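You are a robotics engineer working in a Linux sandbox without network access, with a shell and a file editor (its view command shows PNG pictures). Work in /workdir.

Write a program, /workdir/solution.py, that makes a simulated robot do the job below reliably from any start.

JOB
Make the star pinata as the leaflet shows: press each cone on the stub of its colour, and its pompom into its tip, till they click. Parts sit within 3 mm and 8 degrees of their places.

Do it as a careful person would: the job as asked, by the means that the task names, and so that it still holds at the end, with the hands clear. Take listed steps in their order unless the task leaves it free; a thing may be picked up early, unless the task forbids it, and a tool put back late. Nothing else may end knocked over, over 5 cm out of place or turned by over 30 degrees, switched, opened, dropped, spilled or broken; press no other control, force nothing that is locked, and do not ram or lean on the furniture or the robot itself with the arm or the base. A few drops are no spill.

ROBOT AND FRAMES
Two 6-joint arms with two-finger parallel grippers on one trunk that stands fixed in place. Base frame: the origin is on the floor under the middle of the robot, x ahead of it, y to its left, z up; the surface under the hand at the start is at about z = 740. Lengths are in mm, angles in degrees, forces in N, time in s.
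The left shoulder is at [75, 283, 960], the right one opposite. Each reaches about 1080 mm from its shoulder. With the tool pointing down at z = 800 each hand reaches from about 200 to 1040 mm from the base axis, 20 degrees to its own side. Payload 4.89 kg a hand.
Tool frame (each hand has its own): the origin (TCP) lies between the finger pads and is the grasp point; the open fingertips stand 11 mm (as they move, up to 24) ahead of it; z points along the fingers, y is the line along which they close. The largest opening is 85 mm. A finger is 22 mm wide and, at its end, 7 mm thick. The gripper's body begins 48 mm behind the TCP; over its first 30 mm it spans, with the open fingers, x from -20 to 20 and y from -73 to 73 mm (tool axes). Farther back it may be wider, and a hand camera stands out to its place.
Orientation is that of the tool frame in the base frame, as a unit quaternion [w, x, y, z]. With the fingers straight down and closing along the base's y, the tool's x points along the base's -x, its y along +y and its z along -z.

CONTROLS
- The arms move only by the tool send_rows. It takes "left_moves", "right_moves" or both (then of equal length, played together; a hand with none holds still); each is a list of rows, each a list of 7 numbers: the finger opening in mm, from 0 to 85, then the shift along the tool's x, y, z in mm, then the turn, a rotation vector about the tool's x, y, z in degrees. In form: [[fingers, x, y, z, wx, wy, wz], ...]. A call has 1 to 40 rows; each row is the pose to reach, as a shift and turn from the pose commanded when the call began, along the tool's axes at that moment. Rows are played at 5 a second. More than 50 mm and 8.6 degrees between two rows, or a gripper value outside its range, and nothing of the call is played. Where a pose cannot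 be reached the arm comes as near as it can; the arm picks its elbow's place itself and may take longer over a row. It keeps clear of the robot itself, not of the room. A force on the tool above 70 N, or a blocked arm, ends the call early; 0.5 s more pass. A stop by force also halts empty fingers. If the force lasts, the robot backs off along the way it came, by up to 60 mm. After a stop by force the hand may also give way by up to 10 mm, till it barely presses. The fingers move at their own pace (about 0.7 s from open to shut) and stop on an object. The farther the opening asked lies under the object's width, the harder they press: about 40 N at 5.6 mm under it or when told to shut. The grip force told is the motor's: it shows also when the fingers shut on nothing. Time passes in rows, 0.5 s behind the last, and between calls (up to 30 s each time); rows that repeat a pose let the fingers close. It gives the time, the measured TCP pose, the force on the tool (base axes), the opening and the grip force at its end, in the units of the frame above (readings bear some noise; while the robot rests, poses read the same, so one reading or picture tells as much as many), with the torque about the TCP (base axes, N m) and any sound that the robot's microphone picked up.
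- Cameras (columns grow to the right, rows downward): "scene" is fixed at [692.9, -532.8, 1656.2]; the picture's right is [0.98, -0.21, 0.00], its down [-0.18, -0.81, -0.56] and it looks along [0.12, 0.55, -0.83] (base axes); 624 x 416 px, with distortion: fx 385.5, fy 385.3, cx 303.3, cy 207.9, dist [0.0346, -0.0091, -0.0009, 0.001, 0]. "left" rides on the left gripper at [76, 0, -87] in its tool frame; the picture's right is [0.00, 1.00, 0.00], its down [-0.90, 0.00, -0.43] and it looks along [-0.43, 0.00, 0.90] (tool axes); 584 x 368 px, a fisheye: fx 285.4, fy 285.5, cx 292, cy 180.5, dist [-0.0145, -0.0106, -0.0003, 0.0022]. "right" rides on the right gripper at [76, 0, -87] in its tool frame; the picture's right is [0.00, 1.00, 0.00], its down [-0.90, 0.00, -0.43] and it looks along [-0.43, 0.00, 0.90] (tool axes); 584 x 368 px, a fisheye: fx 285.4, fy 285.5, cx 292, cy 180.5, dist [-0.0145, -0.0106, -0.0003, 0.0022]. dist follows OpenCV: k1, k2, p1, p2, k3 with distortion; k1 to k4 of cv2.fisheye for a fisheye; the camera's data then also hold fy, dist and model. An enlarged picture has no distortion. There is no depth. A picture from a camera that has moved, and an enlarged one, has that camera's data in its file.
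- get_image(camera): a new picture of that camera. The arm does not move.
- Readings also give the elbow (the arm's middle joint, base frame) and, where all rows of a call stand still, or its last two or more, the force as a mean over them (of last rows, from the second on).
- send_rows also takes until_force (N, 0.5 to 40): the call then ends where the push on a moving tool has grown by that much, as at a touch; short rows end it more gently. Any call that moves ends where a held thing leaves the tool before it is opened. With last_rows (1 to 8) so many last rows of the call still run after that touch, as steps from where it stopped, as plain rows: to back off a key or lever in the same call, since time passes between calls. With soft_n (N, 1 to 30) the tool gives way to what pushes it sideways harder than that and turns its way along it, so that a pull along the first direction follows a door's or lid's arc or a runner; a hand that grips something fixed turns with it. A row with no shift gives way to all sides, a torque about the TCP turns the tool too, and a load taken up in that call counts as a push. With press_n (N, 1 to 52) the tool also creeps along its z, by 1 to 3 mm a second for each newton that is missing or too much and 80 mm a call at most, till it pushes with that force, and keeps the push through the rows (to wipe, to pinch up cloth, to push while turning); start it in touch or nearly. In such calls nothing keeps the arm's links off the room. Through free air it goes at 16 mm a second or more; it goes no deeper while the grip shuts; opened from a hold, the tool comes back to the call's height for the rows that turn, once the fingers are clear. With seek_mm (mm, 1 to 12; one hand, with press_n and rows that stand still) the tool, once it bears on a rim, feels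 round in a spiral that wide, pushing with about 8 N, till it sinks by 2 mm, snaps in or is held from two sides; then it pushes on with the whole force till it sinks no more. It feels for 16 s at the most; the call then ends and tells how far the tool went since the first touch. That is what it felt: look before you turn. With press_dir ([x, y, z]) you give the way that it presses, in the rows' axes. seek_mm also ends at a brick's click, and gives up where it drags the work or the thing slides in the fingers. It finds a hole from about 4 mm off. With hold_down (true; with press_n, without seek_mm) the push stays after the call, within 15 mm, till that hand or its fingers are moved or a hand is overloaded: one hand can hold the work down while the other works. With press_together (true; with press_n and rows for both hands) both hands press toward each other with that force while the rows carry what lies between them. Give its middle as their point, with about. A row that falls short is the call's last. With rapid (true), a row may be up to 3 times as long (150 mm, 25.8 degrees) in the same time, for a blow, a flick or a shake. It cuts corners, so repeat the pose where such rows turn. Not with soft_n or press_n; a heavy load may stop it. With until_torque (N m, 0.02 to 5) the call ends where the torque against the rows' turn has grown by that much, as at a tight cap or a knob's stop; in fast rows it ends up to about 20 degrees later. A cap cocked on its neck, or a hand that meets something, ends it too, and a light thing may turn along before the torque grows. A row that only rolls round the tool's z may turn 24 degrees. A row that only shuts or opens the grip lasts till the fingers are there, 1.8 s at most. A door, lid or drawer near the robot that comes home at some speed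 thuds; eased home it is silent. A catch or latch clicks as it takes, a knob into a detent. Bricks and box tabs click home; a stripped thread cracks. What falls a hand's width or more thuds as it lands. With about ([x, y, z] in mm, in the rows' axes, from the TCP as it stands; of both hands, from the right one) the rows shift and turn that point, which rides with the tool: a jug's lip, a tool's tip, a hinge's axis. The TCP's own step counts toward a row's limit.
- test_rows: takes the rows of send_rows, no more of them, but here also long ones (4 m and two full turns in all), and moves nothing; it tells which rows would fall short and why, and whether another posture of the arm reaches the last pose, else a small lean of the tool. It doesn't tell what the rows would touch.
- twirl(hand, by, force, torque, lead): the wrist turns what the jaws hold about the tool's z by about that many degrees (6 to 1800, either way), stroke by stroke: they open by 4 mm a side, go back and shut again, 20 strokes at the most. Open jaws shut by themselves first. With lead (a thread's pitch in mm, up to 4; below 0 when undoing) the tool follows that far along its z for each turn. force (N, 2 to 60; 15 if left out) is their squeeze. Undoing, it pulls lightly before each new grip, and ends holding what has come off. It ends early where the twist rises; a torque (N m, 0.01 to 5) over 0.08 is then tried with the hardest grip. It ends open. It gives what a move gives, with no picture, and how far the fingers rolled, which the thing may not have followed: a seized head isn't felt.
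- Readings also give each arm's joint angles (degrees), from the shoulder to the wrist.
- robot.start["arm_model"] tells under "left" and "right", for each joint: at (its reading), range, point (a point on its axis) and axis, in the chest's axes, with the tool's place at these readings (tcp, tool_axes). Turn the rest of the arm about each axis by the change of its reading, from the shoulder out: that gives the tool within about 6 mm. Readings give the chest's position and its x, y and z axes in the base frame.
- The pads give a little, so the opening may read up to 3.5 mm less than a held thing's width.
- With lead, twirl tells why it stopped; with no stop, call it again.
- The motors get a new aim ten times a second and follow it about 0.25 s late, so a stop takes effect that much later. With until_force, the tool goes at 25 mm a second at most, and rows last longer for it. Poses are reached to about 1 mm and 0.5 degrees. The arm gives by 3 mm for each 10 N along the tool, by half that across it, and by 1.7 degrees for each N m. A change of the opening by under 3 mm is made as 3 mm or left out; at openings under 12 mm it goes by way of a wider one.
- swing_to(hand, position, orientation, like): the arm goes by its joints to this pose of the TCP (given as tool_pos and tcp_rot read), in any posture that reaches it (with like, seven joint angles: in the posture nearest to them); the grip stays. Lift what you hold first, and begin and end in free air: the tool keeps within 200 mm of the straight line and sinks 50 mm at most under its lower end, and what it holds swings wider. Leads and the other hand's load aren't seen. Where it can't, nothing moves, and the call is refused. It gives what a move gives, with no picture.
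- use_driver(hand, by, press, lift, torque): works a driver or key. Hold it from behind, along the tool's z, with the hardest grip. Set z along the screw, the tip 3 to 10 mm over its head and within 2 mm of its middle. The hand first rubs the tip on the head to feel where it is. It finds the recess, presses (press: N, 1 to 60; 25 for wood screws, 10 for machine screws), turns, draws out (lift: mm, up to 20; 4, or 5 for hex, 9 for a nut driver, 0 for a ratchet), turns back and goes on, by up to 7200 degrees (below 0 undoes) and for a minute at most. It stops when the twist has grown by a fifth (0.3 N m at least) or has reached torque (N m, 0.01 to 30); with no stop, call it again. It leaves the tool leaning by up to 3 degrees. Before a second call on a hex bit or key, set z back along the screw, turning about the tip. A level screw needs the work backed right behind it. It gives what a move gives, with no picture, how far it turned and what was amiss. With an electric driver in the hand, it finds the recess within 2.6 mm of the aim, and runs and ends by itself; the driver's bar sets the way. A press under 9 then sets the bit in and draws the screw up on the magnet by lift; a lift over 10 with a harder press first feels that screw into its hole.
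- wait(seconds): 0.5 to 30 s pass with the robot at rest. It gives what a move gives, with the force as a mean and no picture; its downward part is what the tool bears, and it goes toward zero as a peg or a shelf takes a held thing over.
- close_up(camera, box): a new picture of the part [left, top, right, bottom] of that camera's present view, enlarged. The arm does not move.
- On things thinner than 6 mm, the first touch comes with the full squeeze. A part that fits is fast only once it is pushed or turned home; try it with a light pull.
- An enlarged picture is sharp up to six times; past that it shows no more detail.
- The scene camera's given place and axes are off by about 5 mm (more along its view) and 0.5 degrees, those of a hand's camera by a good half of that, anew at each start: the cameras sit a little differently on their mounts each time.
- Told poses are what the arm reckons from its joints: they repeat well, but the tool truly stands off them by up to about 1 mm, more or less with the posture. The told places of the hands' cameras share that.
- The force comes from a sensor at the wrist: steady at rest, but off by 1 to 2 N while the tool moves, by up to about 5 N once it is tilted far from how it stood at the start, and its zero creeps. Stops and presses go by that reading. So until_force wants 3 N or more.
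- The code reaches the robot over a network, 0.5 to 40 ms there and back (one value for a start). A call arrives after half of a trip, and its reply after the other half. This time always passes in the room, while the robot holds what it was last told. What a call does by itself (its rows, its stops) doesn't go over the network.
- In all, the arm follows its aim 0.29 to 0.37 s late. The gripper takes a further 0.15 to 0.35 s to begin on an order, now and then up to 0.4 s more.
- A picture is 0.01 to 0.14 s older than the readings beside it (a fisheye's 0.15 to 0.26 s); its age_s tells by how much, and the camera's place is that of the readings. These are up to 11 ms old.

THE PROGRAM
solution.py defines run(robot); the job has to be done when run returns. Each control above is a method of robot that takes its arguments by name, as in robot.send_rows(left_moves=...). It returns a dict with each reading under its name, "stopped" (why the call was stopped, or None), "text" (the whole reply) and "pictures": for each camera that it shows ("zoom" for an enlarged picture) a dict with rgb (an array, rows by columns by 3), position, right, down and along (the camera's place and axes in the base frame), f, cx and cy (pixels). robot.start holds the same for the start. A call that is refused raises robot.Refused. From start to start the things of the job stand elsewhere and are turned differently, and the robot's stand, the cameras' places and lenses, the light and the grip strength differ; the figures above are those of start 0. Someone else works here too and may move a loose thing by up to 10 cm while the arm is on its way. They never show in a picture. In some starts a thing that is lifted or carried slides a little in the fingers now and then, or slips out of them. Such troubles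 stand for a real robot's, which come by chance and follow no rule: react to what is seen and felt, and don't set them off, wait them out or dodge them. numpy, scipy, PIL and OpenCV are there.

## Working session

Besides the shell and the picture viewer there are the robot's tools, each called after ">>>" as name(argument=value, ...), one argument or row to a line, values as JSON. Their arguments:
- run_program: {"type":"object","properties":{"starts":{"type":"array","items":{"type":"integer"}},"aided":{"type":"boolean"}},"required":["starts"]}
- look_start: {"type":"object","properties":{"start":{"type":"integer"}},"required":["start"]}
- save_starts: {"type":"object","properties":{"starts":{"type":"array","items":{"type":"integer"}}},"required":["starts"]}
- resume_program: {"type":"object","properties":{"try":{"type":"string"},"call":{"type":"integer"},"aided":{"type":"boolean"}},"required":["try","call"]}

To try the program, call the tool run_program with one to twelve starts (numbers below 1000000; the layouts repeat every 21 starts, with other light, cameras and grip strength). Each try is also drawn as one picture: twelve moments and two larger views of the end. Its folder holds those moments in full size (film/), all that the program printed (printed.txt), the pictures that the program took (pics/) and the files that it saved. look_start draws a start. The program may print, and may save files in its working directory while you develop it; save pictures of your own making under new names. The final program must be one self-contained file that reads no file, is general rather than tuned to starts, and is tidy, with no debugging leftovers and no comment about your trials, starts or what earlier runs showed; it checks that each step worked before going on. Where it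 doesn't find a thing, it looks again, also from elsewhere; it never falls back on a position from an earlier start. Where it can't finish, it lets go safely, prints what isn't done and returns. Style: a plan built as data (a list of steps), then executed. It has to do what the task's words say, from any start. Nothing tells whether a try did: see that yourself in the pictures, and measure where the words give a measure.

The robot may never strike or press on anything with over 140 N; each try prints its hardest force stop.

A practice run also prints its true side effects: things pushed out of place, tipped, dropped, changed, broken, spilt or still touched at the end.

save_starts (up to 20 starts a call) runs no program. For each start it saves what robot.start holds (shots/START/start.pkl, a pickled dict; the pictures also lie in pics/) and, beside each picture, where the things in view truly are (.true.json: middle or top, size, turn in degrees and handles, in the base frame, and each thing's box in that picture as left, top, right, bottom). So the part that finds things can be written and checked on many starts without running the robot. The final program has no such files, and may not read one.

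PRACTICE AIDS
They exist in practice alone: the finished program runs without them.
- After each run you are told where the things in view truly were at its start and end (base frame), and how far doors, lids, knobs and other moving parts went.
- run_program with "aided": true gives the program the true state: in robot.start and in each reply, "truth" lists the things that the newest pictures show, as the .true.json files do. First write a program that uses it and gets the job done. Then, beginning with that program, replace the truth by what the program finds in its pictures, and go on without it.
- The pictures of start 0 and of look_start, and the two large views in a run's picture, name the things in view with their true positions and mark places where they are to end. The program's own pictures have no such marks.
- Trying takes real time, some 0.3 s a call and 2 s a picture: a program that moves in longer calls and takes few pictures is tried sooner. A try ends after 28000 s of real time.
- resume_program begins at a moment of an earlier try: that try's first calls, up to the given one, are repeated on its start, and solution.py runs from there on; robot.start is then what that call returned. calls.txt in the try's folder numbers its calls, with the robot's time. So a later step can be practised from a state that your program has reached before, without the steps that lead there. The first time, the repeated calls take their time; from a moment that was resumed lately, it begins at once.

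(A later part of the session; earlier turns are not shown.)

>>> run_program(
  starts=[112,113,114,115,116,117,118,119,120,121,122,123],
)

```text
start 112: the program ran to its end; ended at 1174 s after 581 calls; force stops 0; side effects: none; picture: runs/043_start112/film.png
truly, at the start (base frame, mm): papered pinata pot middle [851.0, 112.0, 812.0], turned 164.0 degrees; yellow cone middle [726.0, 367.0, 795.0], turned -88.0 degrees; red cone middle [842.0, 436.0, 765.0], turned 37.0 degrees; blue cone middle [813.0, 524.0, 765.0], turned 149.0 degrees; orange cone middle [802.0, 370.0, 795.0], turned -88.0 degrees; green cone middle [681.0, 448.0, 763.0], turned 88.0 degrees; pink cone middle [891.0, 518.0, 765.0], turned 91.0 degrees; purple cone middle [883.0, 360.0, 765.0], turned 167.0 degrees; yellow pompom middle [676.0, -166.0, 750.0], turned 115.0 degrees; red pompom middle [800.0, -95.0, 768.0], turned -90.0 degrees; blue pompom middle [865.0, -95.0, 768.0], turned -90.0 degrees; orange pompom middle [878.0, -290.0, 750.0], turned -178.0 degrees; green pompom middle [735.0, -225.0, 768.0], turned -90.0 degrees; pink pompom middle [810.0, -282.0, 750.0], turned 109.0 degrees; purple pompom middle [712.0, -298.0, 749.0], turned -50.0 degrees; cone board middle [799.0, 446.0, 744.0], turned -88.0 degrees
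truly, at the end (base frame, mm): papered pinata pot middle [708.0, 132.0, 812.0], turned 77.0 degrees; yellow cone middle [708.0, 132.0, 934.0], turned 105.0 degrees; red cone middle [728.0, 224.0, 874.0], turned 172.0 degrees; blue cone middle [638.0, 195.0, 874.0], turned -120.0 degrees; orange cone middle [618.0, 103.0, 874.0], turned 132.0 degrees; green cone middle [687.0, 40.0, 874.0], turned -10.0 degrees; pink cone middle [777.0, 68.0, 874.0], turned 46.0 degrees; purple cone middle [798.0, 160.0, 874.0], turned 111.0 degrees; yellow pompom middle [708.0, 132.0, 987.0], turned -100.0 degrees; red pompom middle [739.0, 270.0, 897.0], turned 145.0 degrees; blue pompom middle [603.0, 228.0, 897.0], turned 167.0 degrees; orange pompom middle [572.0, 89.0, 897.0], turned 22.0 degrees; green pompom middle [677.0, -7.0, 897.0], turned -69.0 degrees; pink pompom middle [812.0, 36.0, 897.0], turned 136.0 degrees; purple pompom middle [843.0, 174.0, 897.0], turned 167.0 degrees
The star pinata is finished.

start 113: the program ran to its end; ended at 1280 s after 614 calls; force stops 0; side effects: none; picture: runs/043_start113/film.png
truly, at the start (base frame, mm): papered pinata pot middle [802.0, 116.0, 812.0], turned -170.0 degrees; yellow cone middle [830.0, 451.0, 765.0], turned -49.0 degrees; red cone middle [880.0, 530.0, 765.0], turned 35.0 degrees; blue cone middle [724.0, 450.0, 795.0], turned -90.0 degrees; orange cone middle [652.0, 290.0, 756.0], turned 177.0 degrees; green cone middle [689.0, 555.0, 765.0], turned -77.0 degrees; pink cone middle [760.0, 590.0, 763.0], turned 130.0 degrees; purple cone middle [876.0, 374.0, 795.0], turned -90.0 degrees; yellow pompom middle [865.0, -295.0, 750.0], turned -137.0 degrees; red pompom middle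 [800.0, -95.0, 768.0], turned -90.0 degrees; blue pompom middle [721.0, -270.0, 749.0], turned -166.0 degrees; orange pompom middle [735.0, -95.0, 768.0], turned -90.0 degrees; green pompom middle [682.0, -217.0, 750.0], turned -60.0 degrees; pink pompom middle [795.0, -288.0, 749.0], turned 113.0 degrees; purple pompom middle [676.0, -152.0, 750.0], turned 91.0 degrees; pompom board middle [800.0, -160.0, 751.0], turned -90.0 degrees
truly, at the end (base frame, mm): papered pinata pot middle [756.0, 93.0, 812.0], turned 80.0 degrees; yellow cone middle [756.0, 93.0, 934.0], turned -169.0 degrees; red cone middle [773.0, 186.0, 874.0], turned 171.0 degrees; blue cone middle [684.0, 154.0, 874.0], turned 61.0 degrees; orange cone middle [667.0, 61.0, 874.0], turned -63.0 degrees; green cone middle [739.0, 0.0, 874.0], turned 5.0 degrees; pink cone middle [828.0, 32.0, 874.0], turned -171.0 degrees; purple cone middle [844.0, 125.0, 874.0], turned -57.0 degrees; yellow pompom middle [756.0, 93.0, 987.0], turned -112.0 degrees; red pompom middle [781.0, 233.0, 897.0], turned -24.0 degrees; blue pompom middle [647.0, 185.0, 897.0], turned 29.0 degrees; orange pompom middle [622.0, 45.0, 897.0], turned 73.0 degrees; green pompom middle [730.0, -47.0, 897.0], turned 24.0 degrees; pink pompom middle [864.0, 1.0, 897.0], turned 174.0 degrees; purple pompom middle [889.0, 141.0, 897.0], turned -149.0 degrees
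The star pinata is finished.

start 114: the program ran to its end; ended at 1317 s after 634 calls; force stops 0; side effects: none; picture: runs/043_start114/film.png
truly, at the start (base frame, mm): papered pinata pot middle [761.0, -122.0, 812.0], turned -130.0 degrees; yellow cone middle [849.0, 248.0, 765.0], turned -89.0 degrees; red cone middle [782.0, 259.0, 765.0], turned 179.0 degrees; blue cone middle [700.0, 237.0, 764.0], turned -111.0 degrees; orange cone middle [765.0, 130.0, 764.0], turned -25.0 degrees; green cone middle [720.0, 373.0, 762.0], turned 166.0 degrees; pink cone middle [779.0, 358.0, 764.0], turned -14.0 degrees; purple cone middle [890.0, 348.0, 765.0], turned 105.0 degrees; yellow pompom middle [872.0, -485.0, 750.0], turned -30.0 degrees; red pompom middle [800.0, -295.0, 768.0], turned -90.0 degrees; blue pompom middle [865.0, -295.0, 768.0], turned -90.0 degrees; orange pompom middle [672.0, -467.0, 750.0], turned -147.0 degrees; green pompom middle [678.0, -327.0, 749.0], turned -119.0 degrees; pink pompom middle [800.0, -425.0, 768.0], turned -90.0 degrees; purple pompom middle [748.0, -486.0, 750.0], turned 16.0 degrees; pompom board middle [800.0, -360.0, 751.0], turned -90.0 degrees
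truly, at the end (base frame, mm): papered pinata pot middle [757.0, -37.0, 812.0], turned 79.0 degrees; yellow cone middle [757.0, -37.0, 934.0], turned -110.0 degrees; red cone middle [775.0, 56.0, 874.0], turned 175.0 degrees; blue cone middle [686.0, 25.0, 874.0], turned -134.0 degrees; orange cone middle [668.0, -68.0, 874.0], turned -113.0 degrees; green cone middle [740.0, -129.0, 874.0], turned -1.0 degrees; pink cone middle [829.0, -98.0, 874.0], turned 48.0 degrees; purple cone middle [846.0, -5.0, 874.0], turned 117.0 degrees; yellow pompom middle [757.0, -37.0, 987.0], turned -115.0 degrees; red pompom middle [783.0, 103.0, 897.0], turned -28.0 degrees; blue pompom middle [650.0, 56.0, 897.0], turned 28.0 degrees; orange pompom middle [623.0, -84.0, 897.0], turned 14.0 degrees; green pompom middle [731.0, -176.0, 897.0], turned 142.0 degrees; pink pompom middle [865.0, -129.0, 897.0], turned -140.0 degrees; purple pompom middle [891.0, 10.0, 897.0], turned -130.0 degrees
fit cone orange: the orange cone slipped out of the fingers
fit pompom green: the green pompom lies badly in the fingers
fit pompom yellow: the yellow pompom slipped out of the fingers
The star pinata is finished.

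start 115: the program ran to its end; ended at 1206 s after 589 calls; force stops 0; side effects: none; picture: runs/043_start115/film.png
truly, at the start (base frame, mm): papered pinata pot middle [766.0, -54.0, 812.0], turned -9.0 degrees; yellow cone middle [708.0, 164.0, 761.0], turned 7.0 degrees; red cone middle [916.0, 362.0, 763.0], turned -135.0 degrees; blue cone middle [776.0, 299.0, 765.0], turned -49.0 degrees; orange cone middle [709.0, 398.0, 765.0], turned 67.0 degrees; green cone middle [890.0, 281.0, 765.0], turned 23.0 degrees; pink cone middle [804.0, 392.0, 765.0], turned 82.0 degrees; purple cone middle [876.0, 224.0, 795.0], turned -90.0 degrees; yellow pompom middle [668.0, -320.0, 749.0], turned 147.0 degrees; red pompom middle [800.0, -245.0, 768.0], turned -90.0 degrees; blue pompom middle [755.0, -426.0, 755.0], turned -104.0 degrees; orange pompom middle [735.0, -245.0, 768.0], turned -90.0 degrees; green pompom middle [672.0, -274.0, 749.0], turned -158.0 degrees; pink pompom middle [694.0, -378.0, 750.0], turned 107.0 degrees; purple pompom middle [840.0, -420.0, 750.0], turned -5.0 degrees; pompom board middle [800.0, -310.0, 751.0], turned -90.0 degrees
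truly, at the end (base frame, mm): papered pinata pot middle [761.0, 27.0, 812.0], turned 80.0 degrees; yellow cone middle [761.0, 27.0, 934.0], turned 42.0 degrees; red cone middle [778.0, 120.0, 874.0], turned 175.0 degrees; blue cone middle [689.0, 88.0, 874.0], turned -129.0 degrees; orange cone middle [672.0, -5.0, 874.0], turned -70.0 degrees; green cone middle [744.0, -66.0, 874.0], turned -13.0 degrees; pink cone middle [833.0, -34.0, 874.0], turned 51.0 degrees; purple cone middle [850.0, 59.0, 874.0], turned -48.0 degrees; yellow pompom middle [761.0, 27.0, 987.0], turned -124.0 degrees; red pompom middle [786.0, 167.0, 897.0], turned -17.0 degrees; blue pompom middle [652.0, 118.0, 897.0], turned -62.0 degrees; orange pompom middle [627.0, -21.0, 897.0], turned 103.0 degrees; green pompom middle [736.0, -113.0, 897.0], turned 110.0 degrees; pink pompom middle [869.0, -65.0, 897.0], turned 154.0 degrees; purple pompom middle [894.0, 75.0, 897.0], turned -146.0 degrees
The star pinata is finished.

start 116: the program ran to its end; ended at 1150 s after 568 calls; force stops 0; side effects: none; picture: runs/043_start116/film.png
truly, at the start (base frame, mm): papered pinata pot middle [821.0, 149.0, 812.0], turned -132.0 degrees; yellow cone middle [856.0, 326.0, 765.0], turned 174.0 degrees; red cone middle [927.0, 499.0, 765.0], turned -55.0 degrees; blue cone middle [774.0, 400.0, 795.0], turned -90.0 degrees; orange cone middle [1014.0, 248.0, 756.0], turned -169.0 degrees; green cone middle [774.0, 476.0, 795.0], turned -90.0 degrees; pink cone middle [851.0, 425.0, 765.0], turned 129.0 degrees; purple cone middle [932.0, 411.0, 765.0], turned 18.0 degrees; yellow pompom middle [732.0, -306.0, 750.0], turned 105.0 degrees; red pompom middle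 [930.0, -328.0, 749.0], turned -79.0 degrees; blue pompom middle [720.0, -142.0, 750.0], turned 127.0 degrees; orange pompom middle [716.0, -236.0, 750.0], turned -151.0 degrees; green pompom middle [854.0, -347.0, 749.0], turned -65.0 degrees; pink pompom middle [850.0, -275.0, 768.0], turned -90.0 degrees; purple pompom middle [915.0, -275.0, 768.0], turned -90.0 degrees; cone board middle [850.0, 400.0, 744.0], turned -90.0 degrees
truly, at the end (base frame, mm): papered pinata pot middle [744.0, 94.0, 812.0], turned 79.0 degrees; yellow cone middle [744.0, 94.0, 934.0], turned -174.0 degrees; red cone middle [762.0, 187.0, 874.0], turned -179.0 degrees; blue cone middle [673.0, 156.0, 874.0], turned 59.0 degrees; orange cone middle [655.0, 64.0, 874.0], turned -79.0 degrees; green cone middle [726.0, 2.0, 874.0], turned 178.0 degrees; pink cone middle [815.0, 32.0, 874.0], turned 54.0 degrees; purple cone middle [833.0, 125.0, 874.0], turned 112.0 degrees; yellow pompom middle [744.0, 94.0, 987.0], turned -78.0 degrees; red pompom middle [771.0, 234.0, 897.0], turned -73.0 degrees; blue pompom middle [637.0, 187.0, 897.0], turned -69.0 degrees; orange pompom middle [610.0, 48.0, 897.0], turned 15.0 degrees; green pompom middle [717.0, -45.0, 897.0], turned 51.0 degrees; pink pompom middle [851.0, 1.0, 897.0], turned -8.0 degrees; purple pompom middle [878.0, 140.0, 897.0], turned -95.0 degrees
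The star pinata is finished.

start 117: the program ran to its end; ended at 1234 s after 609 calls; force stops 0; side effects: none; picture: runs/043_start117/film.png
truly, at the start (base frame, mm): papered pinata pot middle [801.0, 31.0, 812.0], turned -100.0 degrees; yellow cone middle [765.0, 287.0, 762.0], turned -136.0 degrees; red cone middle [905.0, 472.0, 765.0], turned -30.0 degrees; blue cone middle [734.0, 443.0, 765.0], turned 72.0 degrees; orange cone middle [840.0, 351.0, 765.0], turned 70.0 degrees; green cone middle [660.0, 603.0, 756.0], turned -33.0 degrees; pink cone middle [800.0, 493.0, 795.0], turned -80.0 degrees; purple cone middle [830.0, 271.0, 761.0], turned 41.0 degrees; yellow pompom middle [946.0, -129.0, 750.0], turned -152.0 degrees; red pompom middle [843.0, -341.0, 750.0], turned 70.0 degrees; blue pompom middle [865.0, -145.0, 768.0], turned -90.0 degrees; orange pompom middle [695.0, -156.0, 750.0], turned 63.0 degrees; green pompom middle [667.0, -230.0, 749.0], turned -176.0 degrees; pink pompom middle [909.0, -308.0, 749.0], turned 44.0 degrees; purple pompom middle [654.0, -335.0, 750.0], turned 94.0 degrees; pompom board middle [800.0, -210.0, 751.0], turned -90.0 degrees
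truly, at the end (base frame, mm): papered pinata pot middle [750.0, 86.0, 812.0], turned 76.0 degrees; yellow cone middle [750.0, 86.0, 934.0], turned -104.0 degrees; red cone middle [773.0, 178.0, 874.0], turned 175.0 degrees; blue cone middle [683.0, 152.0, 874.0], turned -135.0 degrees; orange cone middle [660.0, 61.0, 874.0], turned -75.0 degrees; green cone middle [727.0, -5.0, 874.0], turned -27.0 degrees; pink cone middle [818.0, 21.0, 874.0], turned -103.0 degrees; purple cone middle [841.0, 112.0, 874.0], turned -68.0 degrees; yellow pompom middle [750.0, 86.0, 987.0], turned -145.0 degrees; red pompom middle [785.0, 224.0, 897.0], turned -110.0 degrees; blue pompom middle [648.0, 185.0, 897.0], turned 23.0 degrees; orange pompom middle [614.0, 48.0, 897.0], turned -11.0 degrees; green pompom middle [716.0, -51.0, 897.0], turned 90.0 degrees; pink pompom middle [852.0, -12.0, 897.0], turned 109.0 degrees; purple pompom middle [887.0, 125.0, 897.0], turned -161.0 degrees
station cone: the fingers did not shut on the pot
fit cone pink: the pink cone slipped out of the fingers
The star pinata is finished.

start 118: the program ran to its end; ended at 1178 s after 567 calls; force stops 0; side effects: none; picture: runs/043_start118/film.png
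truly, at the start (base frame, mm): papered pinata pot middle [787.0, 143.0, 812.0], turned 146.0 degrees; yellow cone middle [689.0, 310.0, 765.0], turned 117.0 degrees; red cone middle [922.0, 513.0, 756.0], turned -121.0 degrees; blue cone middle [727.0, 386.0, 765.0], turned -144.0 degrees; orange cone middle [879.0, 366.0, 765.0], turned 67.0 degrees; green cone middle [623.0, 533.0, 756.0], turned -5.0 degrees; pink cone middle [810.0, 516.0, 764.0], turned 174.0 degrees; purple cone middle [818.0, 295.0, 765.0], turned 52.0 degrees; yellow pompom middle [730.0, -332.0, 750.0], turned 43.0 degrees; red pompom middle [800.0, -145.0, 768.0], turned -90.0 degrees; blue pompom middle [884.0, -326.0, 749.0], turned -158.0 degrees; orange pompom middle [832.0, -324.0, 750.0], turned 20.0 degrees; green pompom middle [735.0, -275.0, 768.0], turned -90.0 degrees; pink pompom middle [670.0, -271.0, 749.0], turned -155.0 degrees; purple pompom middle [687.0, -179.0, 751.0], turned 27.0 degrees; pompom board middle [800.0, -210.0, 751.0], turned -90.0 degrees
truly, at the end (base frame, mm): papered pinata pot middle [745.0, 95.0, 812.0], turned 78.0 degrees; yellow cone middle [745.0, 95.0, 934.0], turned -126.0 degrees; red cone middle [766.0, 187.0, 874.0], turned 164.0 degrees; blue cone middle [676.0, 159.0, 874.0], turned -133.0 degrees; orange cone middle [656.0, 67.0, 874.0], turned -69.0 degrees; green cone middle [725.0, 3.0, 874.0], turned 126.0 degrees; pink cone middle [815.0, 32.0, 874.0], turned 51.0 degrees; purple cone middle [835.0, 124.0, 874.0], turned 111.0 degrees; yellow pompom middle [745.0, 95.0, 987.0], turned -100.0 degrees; red pompom middle [776.0, 234.0, 897.0], turned 91.0 degrees; blue pompom middle [641.0, 191.0, 897.0], turned 69.0 degrees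; orange pompom middle [610.0, 53.0, 897.0], turned -31.0 degrees; green pompom middle [715.0, -43.0, 897.0], turned 151.0 degrees; pink pompom middle [850.0, 0.0, 897.0], turned 109.0 degrees; purple pompom middle [881.0, 138.0, 897.0], turned -173.0 degrees
The star pinata is finished.

start 119: the program ran to its end; ended at 1827 s after 844 calls; force stops 0; side effects: none; picture: runs/043_start119/film.png
truly, at the start (base frame, mm): papered pinata pot middle [793.0, 11.0, 812.0], turned 177.0 degrees; yellow cone middle [878.0, 327.0, 765.0], turned 38.0 degrees; red cone middle [708.0, 242.0, 767.0], turned -154.0 degrees; blue cone middle [723.0, 317.0, 765.0], turned -164.0 degrees; orange cone middle [884.0, 428.0, 765.0], turned -85.0 degrees; green cone middle [675.0, 461.0, 763.0], turned -111.0 degrees; pink cone middle [706.0, 388.0, 765.0], turned -110.0 degrees; purple cone middle [876.0, 274.0, 795.0], turned -90.0 degrees; yellow pompom middle [853.0, -388.0, 750.0], turned 158.0 degrees; red pompom middle [800.0, -195.0, 768.0], turned -90.0 degrees; blue pompom middle [677.0, -312.0, 749.0], turned -108.0 degrees; orange pompom middle [684.0, -353.0, 749.0], turned 70.0 degrees; green pompom middle [735.0, -325.0, 768.0], turned -90.0 degrees; pink pompom middle [800.0, -325.0, 768.0], turned -90.0 degrees; purple pompom middle [908.0, -290.0, 749.0], turned -74.0 degrees; cone board middle [800.0, 350.0, 744.0], turned -90.0 degrees
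truly, at the end (base frame, mm): papered pinata pot middle [762.0, 40.0, 812.0], turned -41.0 degrees; yellow cone middle [762.0, 40.0, 934.0], turned 140.0 degrees; red cone middle [833.0, -22.0, 874.0], turned 55.0 degrees; blue cone middle [851.0, 71.0, 874.0], turned 115.0 degrees; orange cone middle [780.0, 132.0, 874.0], turned 168.0 degrees; green cone middle [691.0, 102.0, 874.0], turned -126.0 degrees; pink cone middle [673.0, 9.0, 874.0], turned -64.0 degrees; purple cone middle [744.0, -53.0, 874.0], turned -179.0 degrees; yellow pompom middle [853.0, -388.0, 750.0], turned 158.0 degrees; red pompom middle [869.0, -53.0, 897.0], turned 53.0 degrees; blue pompom middle [896.0, 86.0, 897.0], turned -167.0 degrees; orange pompom middle [789.0, 179.0, 897.0], turned -40.0 degrees; green pompom middle [735.0, -325.0, 768.0], turned -90.0 degrees; pink pompom middle [800.0, -325.0, 768.0], turned -90.0 degrees; purple pompom middle [775.0, -120.0, 749.0], turned -128.0 degrees; cone board middle [800.0, 350.0, 744.0], turned -90.0 degrees
fit pompom orange: the orange pompom is not where it was
fit pompom orange: the orange pompom is not seen before its joint
fit pompom red: the red pompom does not line up
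fit pompom red: the red pompom does not line up
fit pompom purple: the purple pompom is not where it was
fit pompom purple: the right arm fell short
fit pompom purple: the purple pompom is not where it was
fit pompom purple: the purple pompom is not seen before its joint
fit pompom purple: the purple pompom is not where it was
fit pompom purple: the purple pompom is not where it was
fit pompom purple: the purple pompom is not where it was
fit pompom purple: the purple pompom is not where it was
Not done: fit pompom purple, fit pompom pink, fit pompom green, fit pompom yellow, inspect

start 120: the program ran to its end; ended at 1308 s after 629 calls; force stops 0; side effects: none; picture: runs/043_start120/film.png
truly, at the start (base frame, mm): papered pinata pot middle [854.0, -37.0, 812.0], turned 178.0 degrees; yellow cone middle [700.0, 102.0, 756.0], turned -144.0 degrees; red cone middle [967.0, 382.0, 756.0], turned 158.0 degrees; blue cone middle [624.0, 316.0, 756.0], turned -32.0 degrees; orange cone middle [793.0, 325.0, 765.0], turned -4.0 degrees; green cone middle [777.0, 256.0, 765.0], turned -163.0 degrees; pink cone middle [715.0, 464.0, 756.0], turned -6.0 degrees; purple cone middle [866.0, 183.0, 763.0], turned -133.0 degrees; yellow pompom middle [735.0, -310.0, 768.0], turned -90.0 degrees; red pompom middle [836.0, -448.0, 750.0], turned -53.0 degrees; blue pompom middle [865.0, -245.0, 768.0], turned -90.0 degrees; orange pompom middle [669.0, -280.0, 750.0], turned 125.0 degrees; green pompom middle [734.0, -448.0, 749.0], turned -130.0 degrees; pink pompom middle [671.0, -432.0, 750.0], turned 170.0 degrees; purple pompom middle [916.0, -385.0, 749.0], turned 102.0 degrees; pompom board middle [800.0, -310.0, 751.0], turned -90.0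 degrees
truly, at the end (base frame, mm): papered pinata pot middle [755.0, -17.0, 812.0], turned 75.0 degrees; yellow cone middle [755.0, -17.0, 934.0], turned 76.0 degrees; red cone middle [779.0, 74.0, 874.0], turned -54.0 degrees; blue cone middle [688.0, 49.0, 874.0], turned 45.0 degrees; orange cone middle [665.0, -42.0, 874.0], turned -75.0 degrees; green cone middle [732.0, -108.0, 874.0], turned -11.0 degrees; pink cone middle [823.0, -83.0, 874.0], turned 32.0 degrees; purple cone middle [846.0, 8.0, 874.0], turned 115.0 degrees; yellow pompom middle [755.0, -17.0, 987.0], turned 51.0 degrees; red pompom middle [791.0, 120.0, 897.0], turned -102.0 degrees; blue pompom middle [654.0, 83.0, 897.0], turned 23.0 degrees; orange pompom middle [619.0, -55.0, 897.0], turned 6.0 degrees; green pompom middle [720.0, -154.0, 897.0], turned 90.0 degrees; pink pompom middle [857.0, -117.0, 897.0], turned 135.0 degrees; purple pompom middle [892.0, 21.0, 897.0], turned 115.0 degrees
fit cone yellow: the yellow cone lies badly in the fingers
fit cone yellow: the yellow cone slipped out of the fingers
fit pompom green: the green pompom lies badly in the fingers
The star pinata is finished.

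start 121: the program ran to its end; ended at 1176 s after 600 calls; force stops 0; side effects: none; picture: runs/043_start121/film.png
truly, at the start (base frame, mm): papered pinata pot middle [782.0, 101.0, 812.0], turned -2.0 degrees; yellow cone middle [747.0, 217.0, 762.0], turned 32.0 degrees; red cone middle [985.0, 418.0, 756.0], turned 5.0 degrees; blue cone middle [724.0, 350.0, 795.0], turned -90.0 degrees; orange cone middle [725.0, 293.0, 765.0], turned 92.0 degrees; green cone middle [789.0, 322.0, 765.0], turned -159.0 degrees; pink cone middle [715.0, 431.0, 765.0], turned -113.0 degrees; purple cone middle [876.0, 274.0, 795.0], turned -90.0 degrees; yellow pompom middle [735.0, -260.0, 768.0], turned -90.0 degrees; red pompom middle [683.0, -283.0, 755.0], turned -151.0 degrees; blue pompom middle [668.0, -230.0, 750.0], turned 168.0 degrees; orange pompom middle [915.0, -257.0, 749.0], turned 102.0 degrees; green pompom middle [704.0, -364.0, 749.0], turned 166.0 degrees; pink pompom middle [766.0, -390.0, 749.0], turned -165.0 degrees; purple pompom middle [840.0, -393.0, 750.0], turned -168.0 degrees; pompom board middle [800.0, -260.0, 751.0], turned -90.0 degrees
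truly, at the end (base frame, mm): papered pinata pot middle [744.0, 4.0, 812.0], turned 77.0 degrees; yellow cone middle [744.0, 4.0, 934.0], turned -106.0 degrees; red cone middle [766.0, 96.0, 874.0], turned 62.0 degrees; blue cone middle [675.0, 69.0, 874.0], turned 61.0 degrees; orange cone middle [654.0, -23.0, 874.0], turned -68.0 degrees; green cone middle [723.0, -87.0, 874.0], turned -7.0 degrees; pink cone middle [813.0, -60.0, 874.0], turned 52.0 degrees; purple cone middle [834.0, 32.0, 874.0], turned -56.0 degrees; yellow pompom middle [744.0, 4.0, 987.0], turned 104.0 degrees; red pompom middle [776.0, 143.0, 897.0], turned -149.0 degrees; blue pompom middle [641.0, 101.0, 897.0], turned -46.0 degrees; orange pompom middle [608.0, -37.0, 897.0], turned -62.0 degrees; green pompom middle [712.0, -134.0, 897.0], turned 102.0 degrees; pink pompom middle [848.0, -93.0, 897.0], turned 152.0 degrees; purple pompom middle [880.0, 45.0, 897.0], turned -173.0 degrees
fit cone green: the green cone slipped out of the fingers
The star pinata is finished.

start 122: the program ran to its end; ended at 1428 s after 688 calls; force stops 0; side effects: none; picture: runs/043_start122/film.png
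truly, at the start (base frame, mm): papered pinata pot middle [898.0, 178.0, 812.0], turned -47.0 degrees; yellow cone middle [760.0, 327.0, 763.0], turned -34.0 degrees; red cone middle [926.0, 526.0, 795.0], turned -90.0 degrees; blue cone middle [896.0, 431.0, 765.0], turned -36.0 degrees; orange cone middle [863.0, 274.0, 756.0], turned -63.0 degrees; green cone middle [760.0, 437.0, 765.0], turned 32.0 degrees; pink cone middle [844.0, 546.0, 765.0], turned -59.0 degrees; purple cone middle [847.0, 424.0, 765.0], turned 11.0 degrees; yellow pompom middle [785.0, -160.0, 768.0], turned -90.0 degrees; red pompom middle [758.0, -285.0, 750.0], turned 171.0 degrees; blue pompom middle [961.0, -162.0, 749.0], turned 58.0 degrees; orange pompom middle [785.0, -95.0, 768.0], turned -90.0 degrees; green pompom middle [902.0, -282.0, 750.0], turned 75.0 degrees; pink pompom middle [732.0, -169.0, 749.0], turned -158.0 degrees; purple pompom middle [738.0, -232.0, 755.0], turned -150.0 degrees
truly, at the end (base frame, mm): papered pinata pot middle [736.0, 86.0, 812.0], turned 78.0 degrees; yellow cone middle [736.0, 86.0, 934.0], turned -64.0 degrees; red cone middle [755.0, 179.0, 874.0], turned 5.0 degrees; blue cone middle [666.0, 149.0, 874.0], turned -121.0 degrees; orange cone middle [646.0, 57.0, 874.0], turned 112.0 degrees; green cone middle [716.0, -6.0, 874.0], turned -15.0 degrees; pink cone middle [806.0, 24.0, 874.0], turned 46.0 degrees; purple cone middle [825.0, 116.0, 874.0], turned 110.0 degrees; yellow pompom middle [736.0, 86.0, 987.0], turned 54.0 degrees; red pompom middle [765.0, 225.0, 897.0], turned -147.0 degrees; blue pompom middle [630.0, 181.0, 897.0], turned -120.0 degrees; orange pompom middle [601.0, 42.0, 897.0], turned 114.0 degrees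; green pompom middle [706.0, -52.0, 897.0], turned 85.0 degrees; pink pompom middle [841.0, -8.0, 897.0], turned 90.0 degrees; purple pompom middle [871.0, 131.0, 897.0], turned -149.0 degrees
fit cone orange: the fingers did not shut on the pot
fit cone yellow: the yellow cone slipped out of the fingers
fit pompom pink: the pink pompom lies badly in the fingers
The star pinata is finished.

start 123: the program ran to its end; ended at 1159 s after 583 calls; force stops 0; side effects: none; picture: runs/043_start123/film.png
truly, at the start (base frame, mm): papered pinata pot middle [853.0, 83.0, 812.0], turned -131.0 degrees; yellow cone middle [709.0, 366.0, 765.0], turned 105.0 degrees; red cone middle [778.0, 239.0, 756.0], turned 46.0 degrees; blue cone middle [888.0, 525.0, 761.0], turned 126.0 degrees; orange cone middle [797.0, 362.0, 765.0], turned -51.0 degrees; green cone middle [876.0, 447.0, 765.0], turned -120.0 degrees; pink cone middle [715.0, 275.0, 763.0], turned -154.0 degrees; purple cone middle [808.0, 488.0, 769.0], turned 86.0 degrees; yellow pompom middle [687.0, -156.0, 755.0], turned -168.0 degrees; red pompom middle [800.0, -145.0, 768.0], turned -90.0 degrees; blue pompom middle [917.0, -229.0, 749.0], turned -113.0 degrees; orange pompom middle [684.0, -300.0, 750.0], turned 60.0 degrees; green pompom middle [753.0, -326.0, 755.0], turned -76.0 degrees; pink pompom middle [800.0, -333.0, 750.0], turned 138.0 degrees; purple pompom middle [865.0, -275.0, 768.0], turned -90.0 degrees; pompom board middle [800.0, -210.0, 751.0], turned -90.0 degrees
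truly, at the end (base frame, mm): papered pinata pot middle [742.0, 95.0, 812.0], turned 78.0 degrees; yellow cone middle [742.0, 95.0, 934.0], turned -99.0 degrees; red cone middle [761.0, 187.0, 874.0], turned -13.0 degrees; blue cone middle [672.0, 157.0, 874.0], turned -127.0 degrees; orange cone middle [653.0, 65.0, 874.0], turned -69.0 degrees; green cone middle [723.0, 2.0, 874.0], turned -7.0 degrees; pink cone middle [813.0, 32.0, 874.0], turned 36.0 degrees; purple cone middle [832.0, 124.0, 874.0], turned 113.0 degrees; yellow pompom middle [742.0, 95.0, 987.0], turned -106.0 degrees; red pompom middle [771.0, 234.0, 897.0], turned -34.0 degrees; blue pompom middle [636.0, 189.0, 897.0], turned 31.0 degrees; orange pompom middle [607.0, 50.0, 897.0], turned 7.0 degrees; green pompom middle [714.0, -44.0, 897.0], turned 151.0 degrees; pink pompom middle [848.0, 0.0, 897.0], turned 147.0 degrees; purple pompom middle [877.0, 139.0, 897.0], turned 17.0 degrees
The star pinata is finished.
```

```bash
cd /workdir; md5sum solution.py work/final_043.py; ls runs/043_start119; cat runs/043_start119/printed.txt | head -60; ls runs/043_start119/pics | wc -l
```

```text
e0b7ee0d91fb9cba62b921f4853449cb  solution.py
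e0b7ee0d91fb9cba62b921f4853449cb  work/final_043.py
calls.txt
film
film.png
pics
printed.txt
solution.py
fit pompom orange: the orange pompom is not where it was
fit pompom orange: the orange pompom is not seen before its joint
fit pompom red: the red pompom does not line up
fit pompom red: the red pompom does not line up
fit pompom purple: the purple pompom is not where it was
fit pompom purple: the right arm fell short
fit pompom purple: the purple pompom is not where it was
fit pompom purple: the purple pompom is not seen before its joint
fit pompom purple: the purple pompom is not where it was
fit pompom purple: the purple pompom is not where it was
fit pompom purple: the purple pompom is not where it was
fit pompom purple: the purple pompom is not where it was
Not done: fit pompom purple, fit pompom pink, fit pompom green, fit pompom yellow, inspect
614
```

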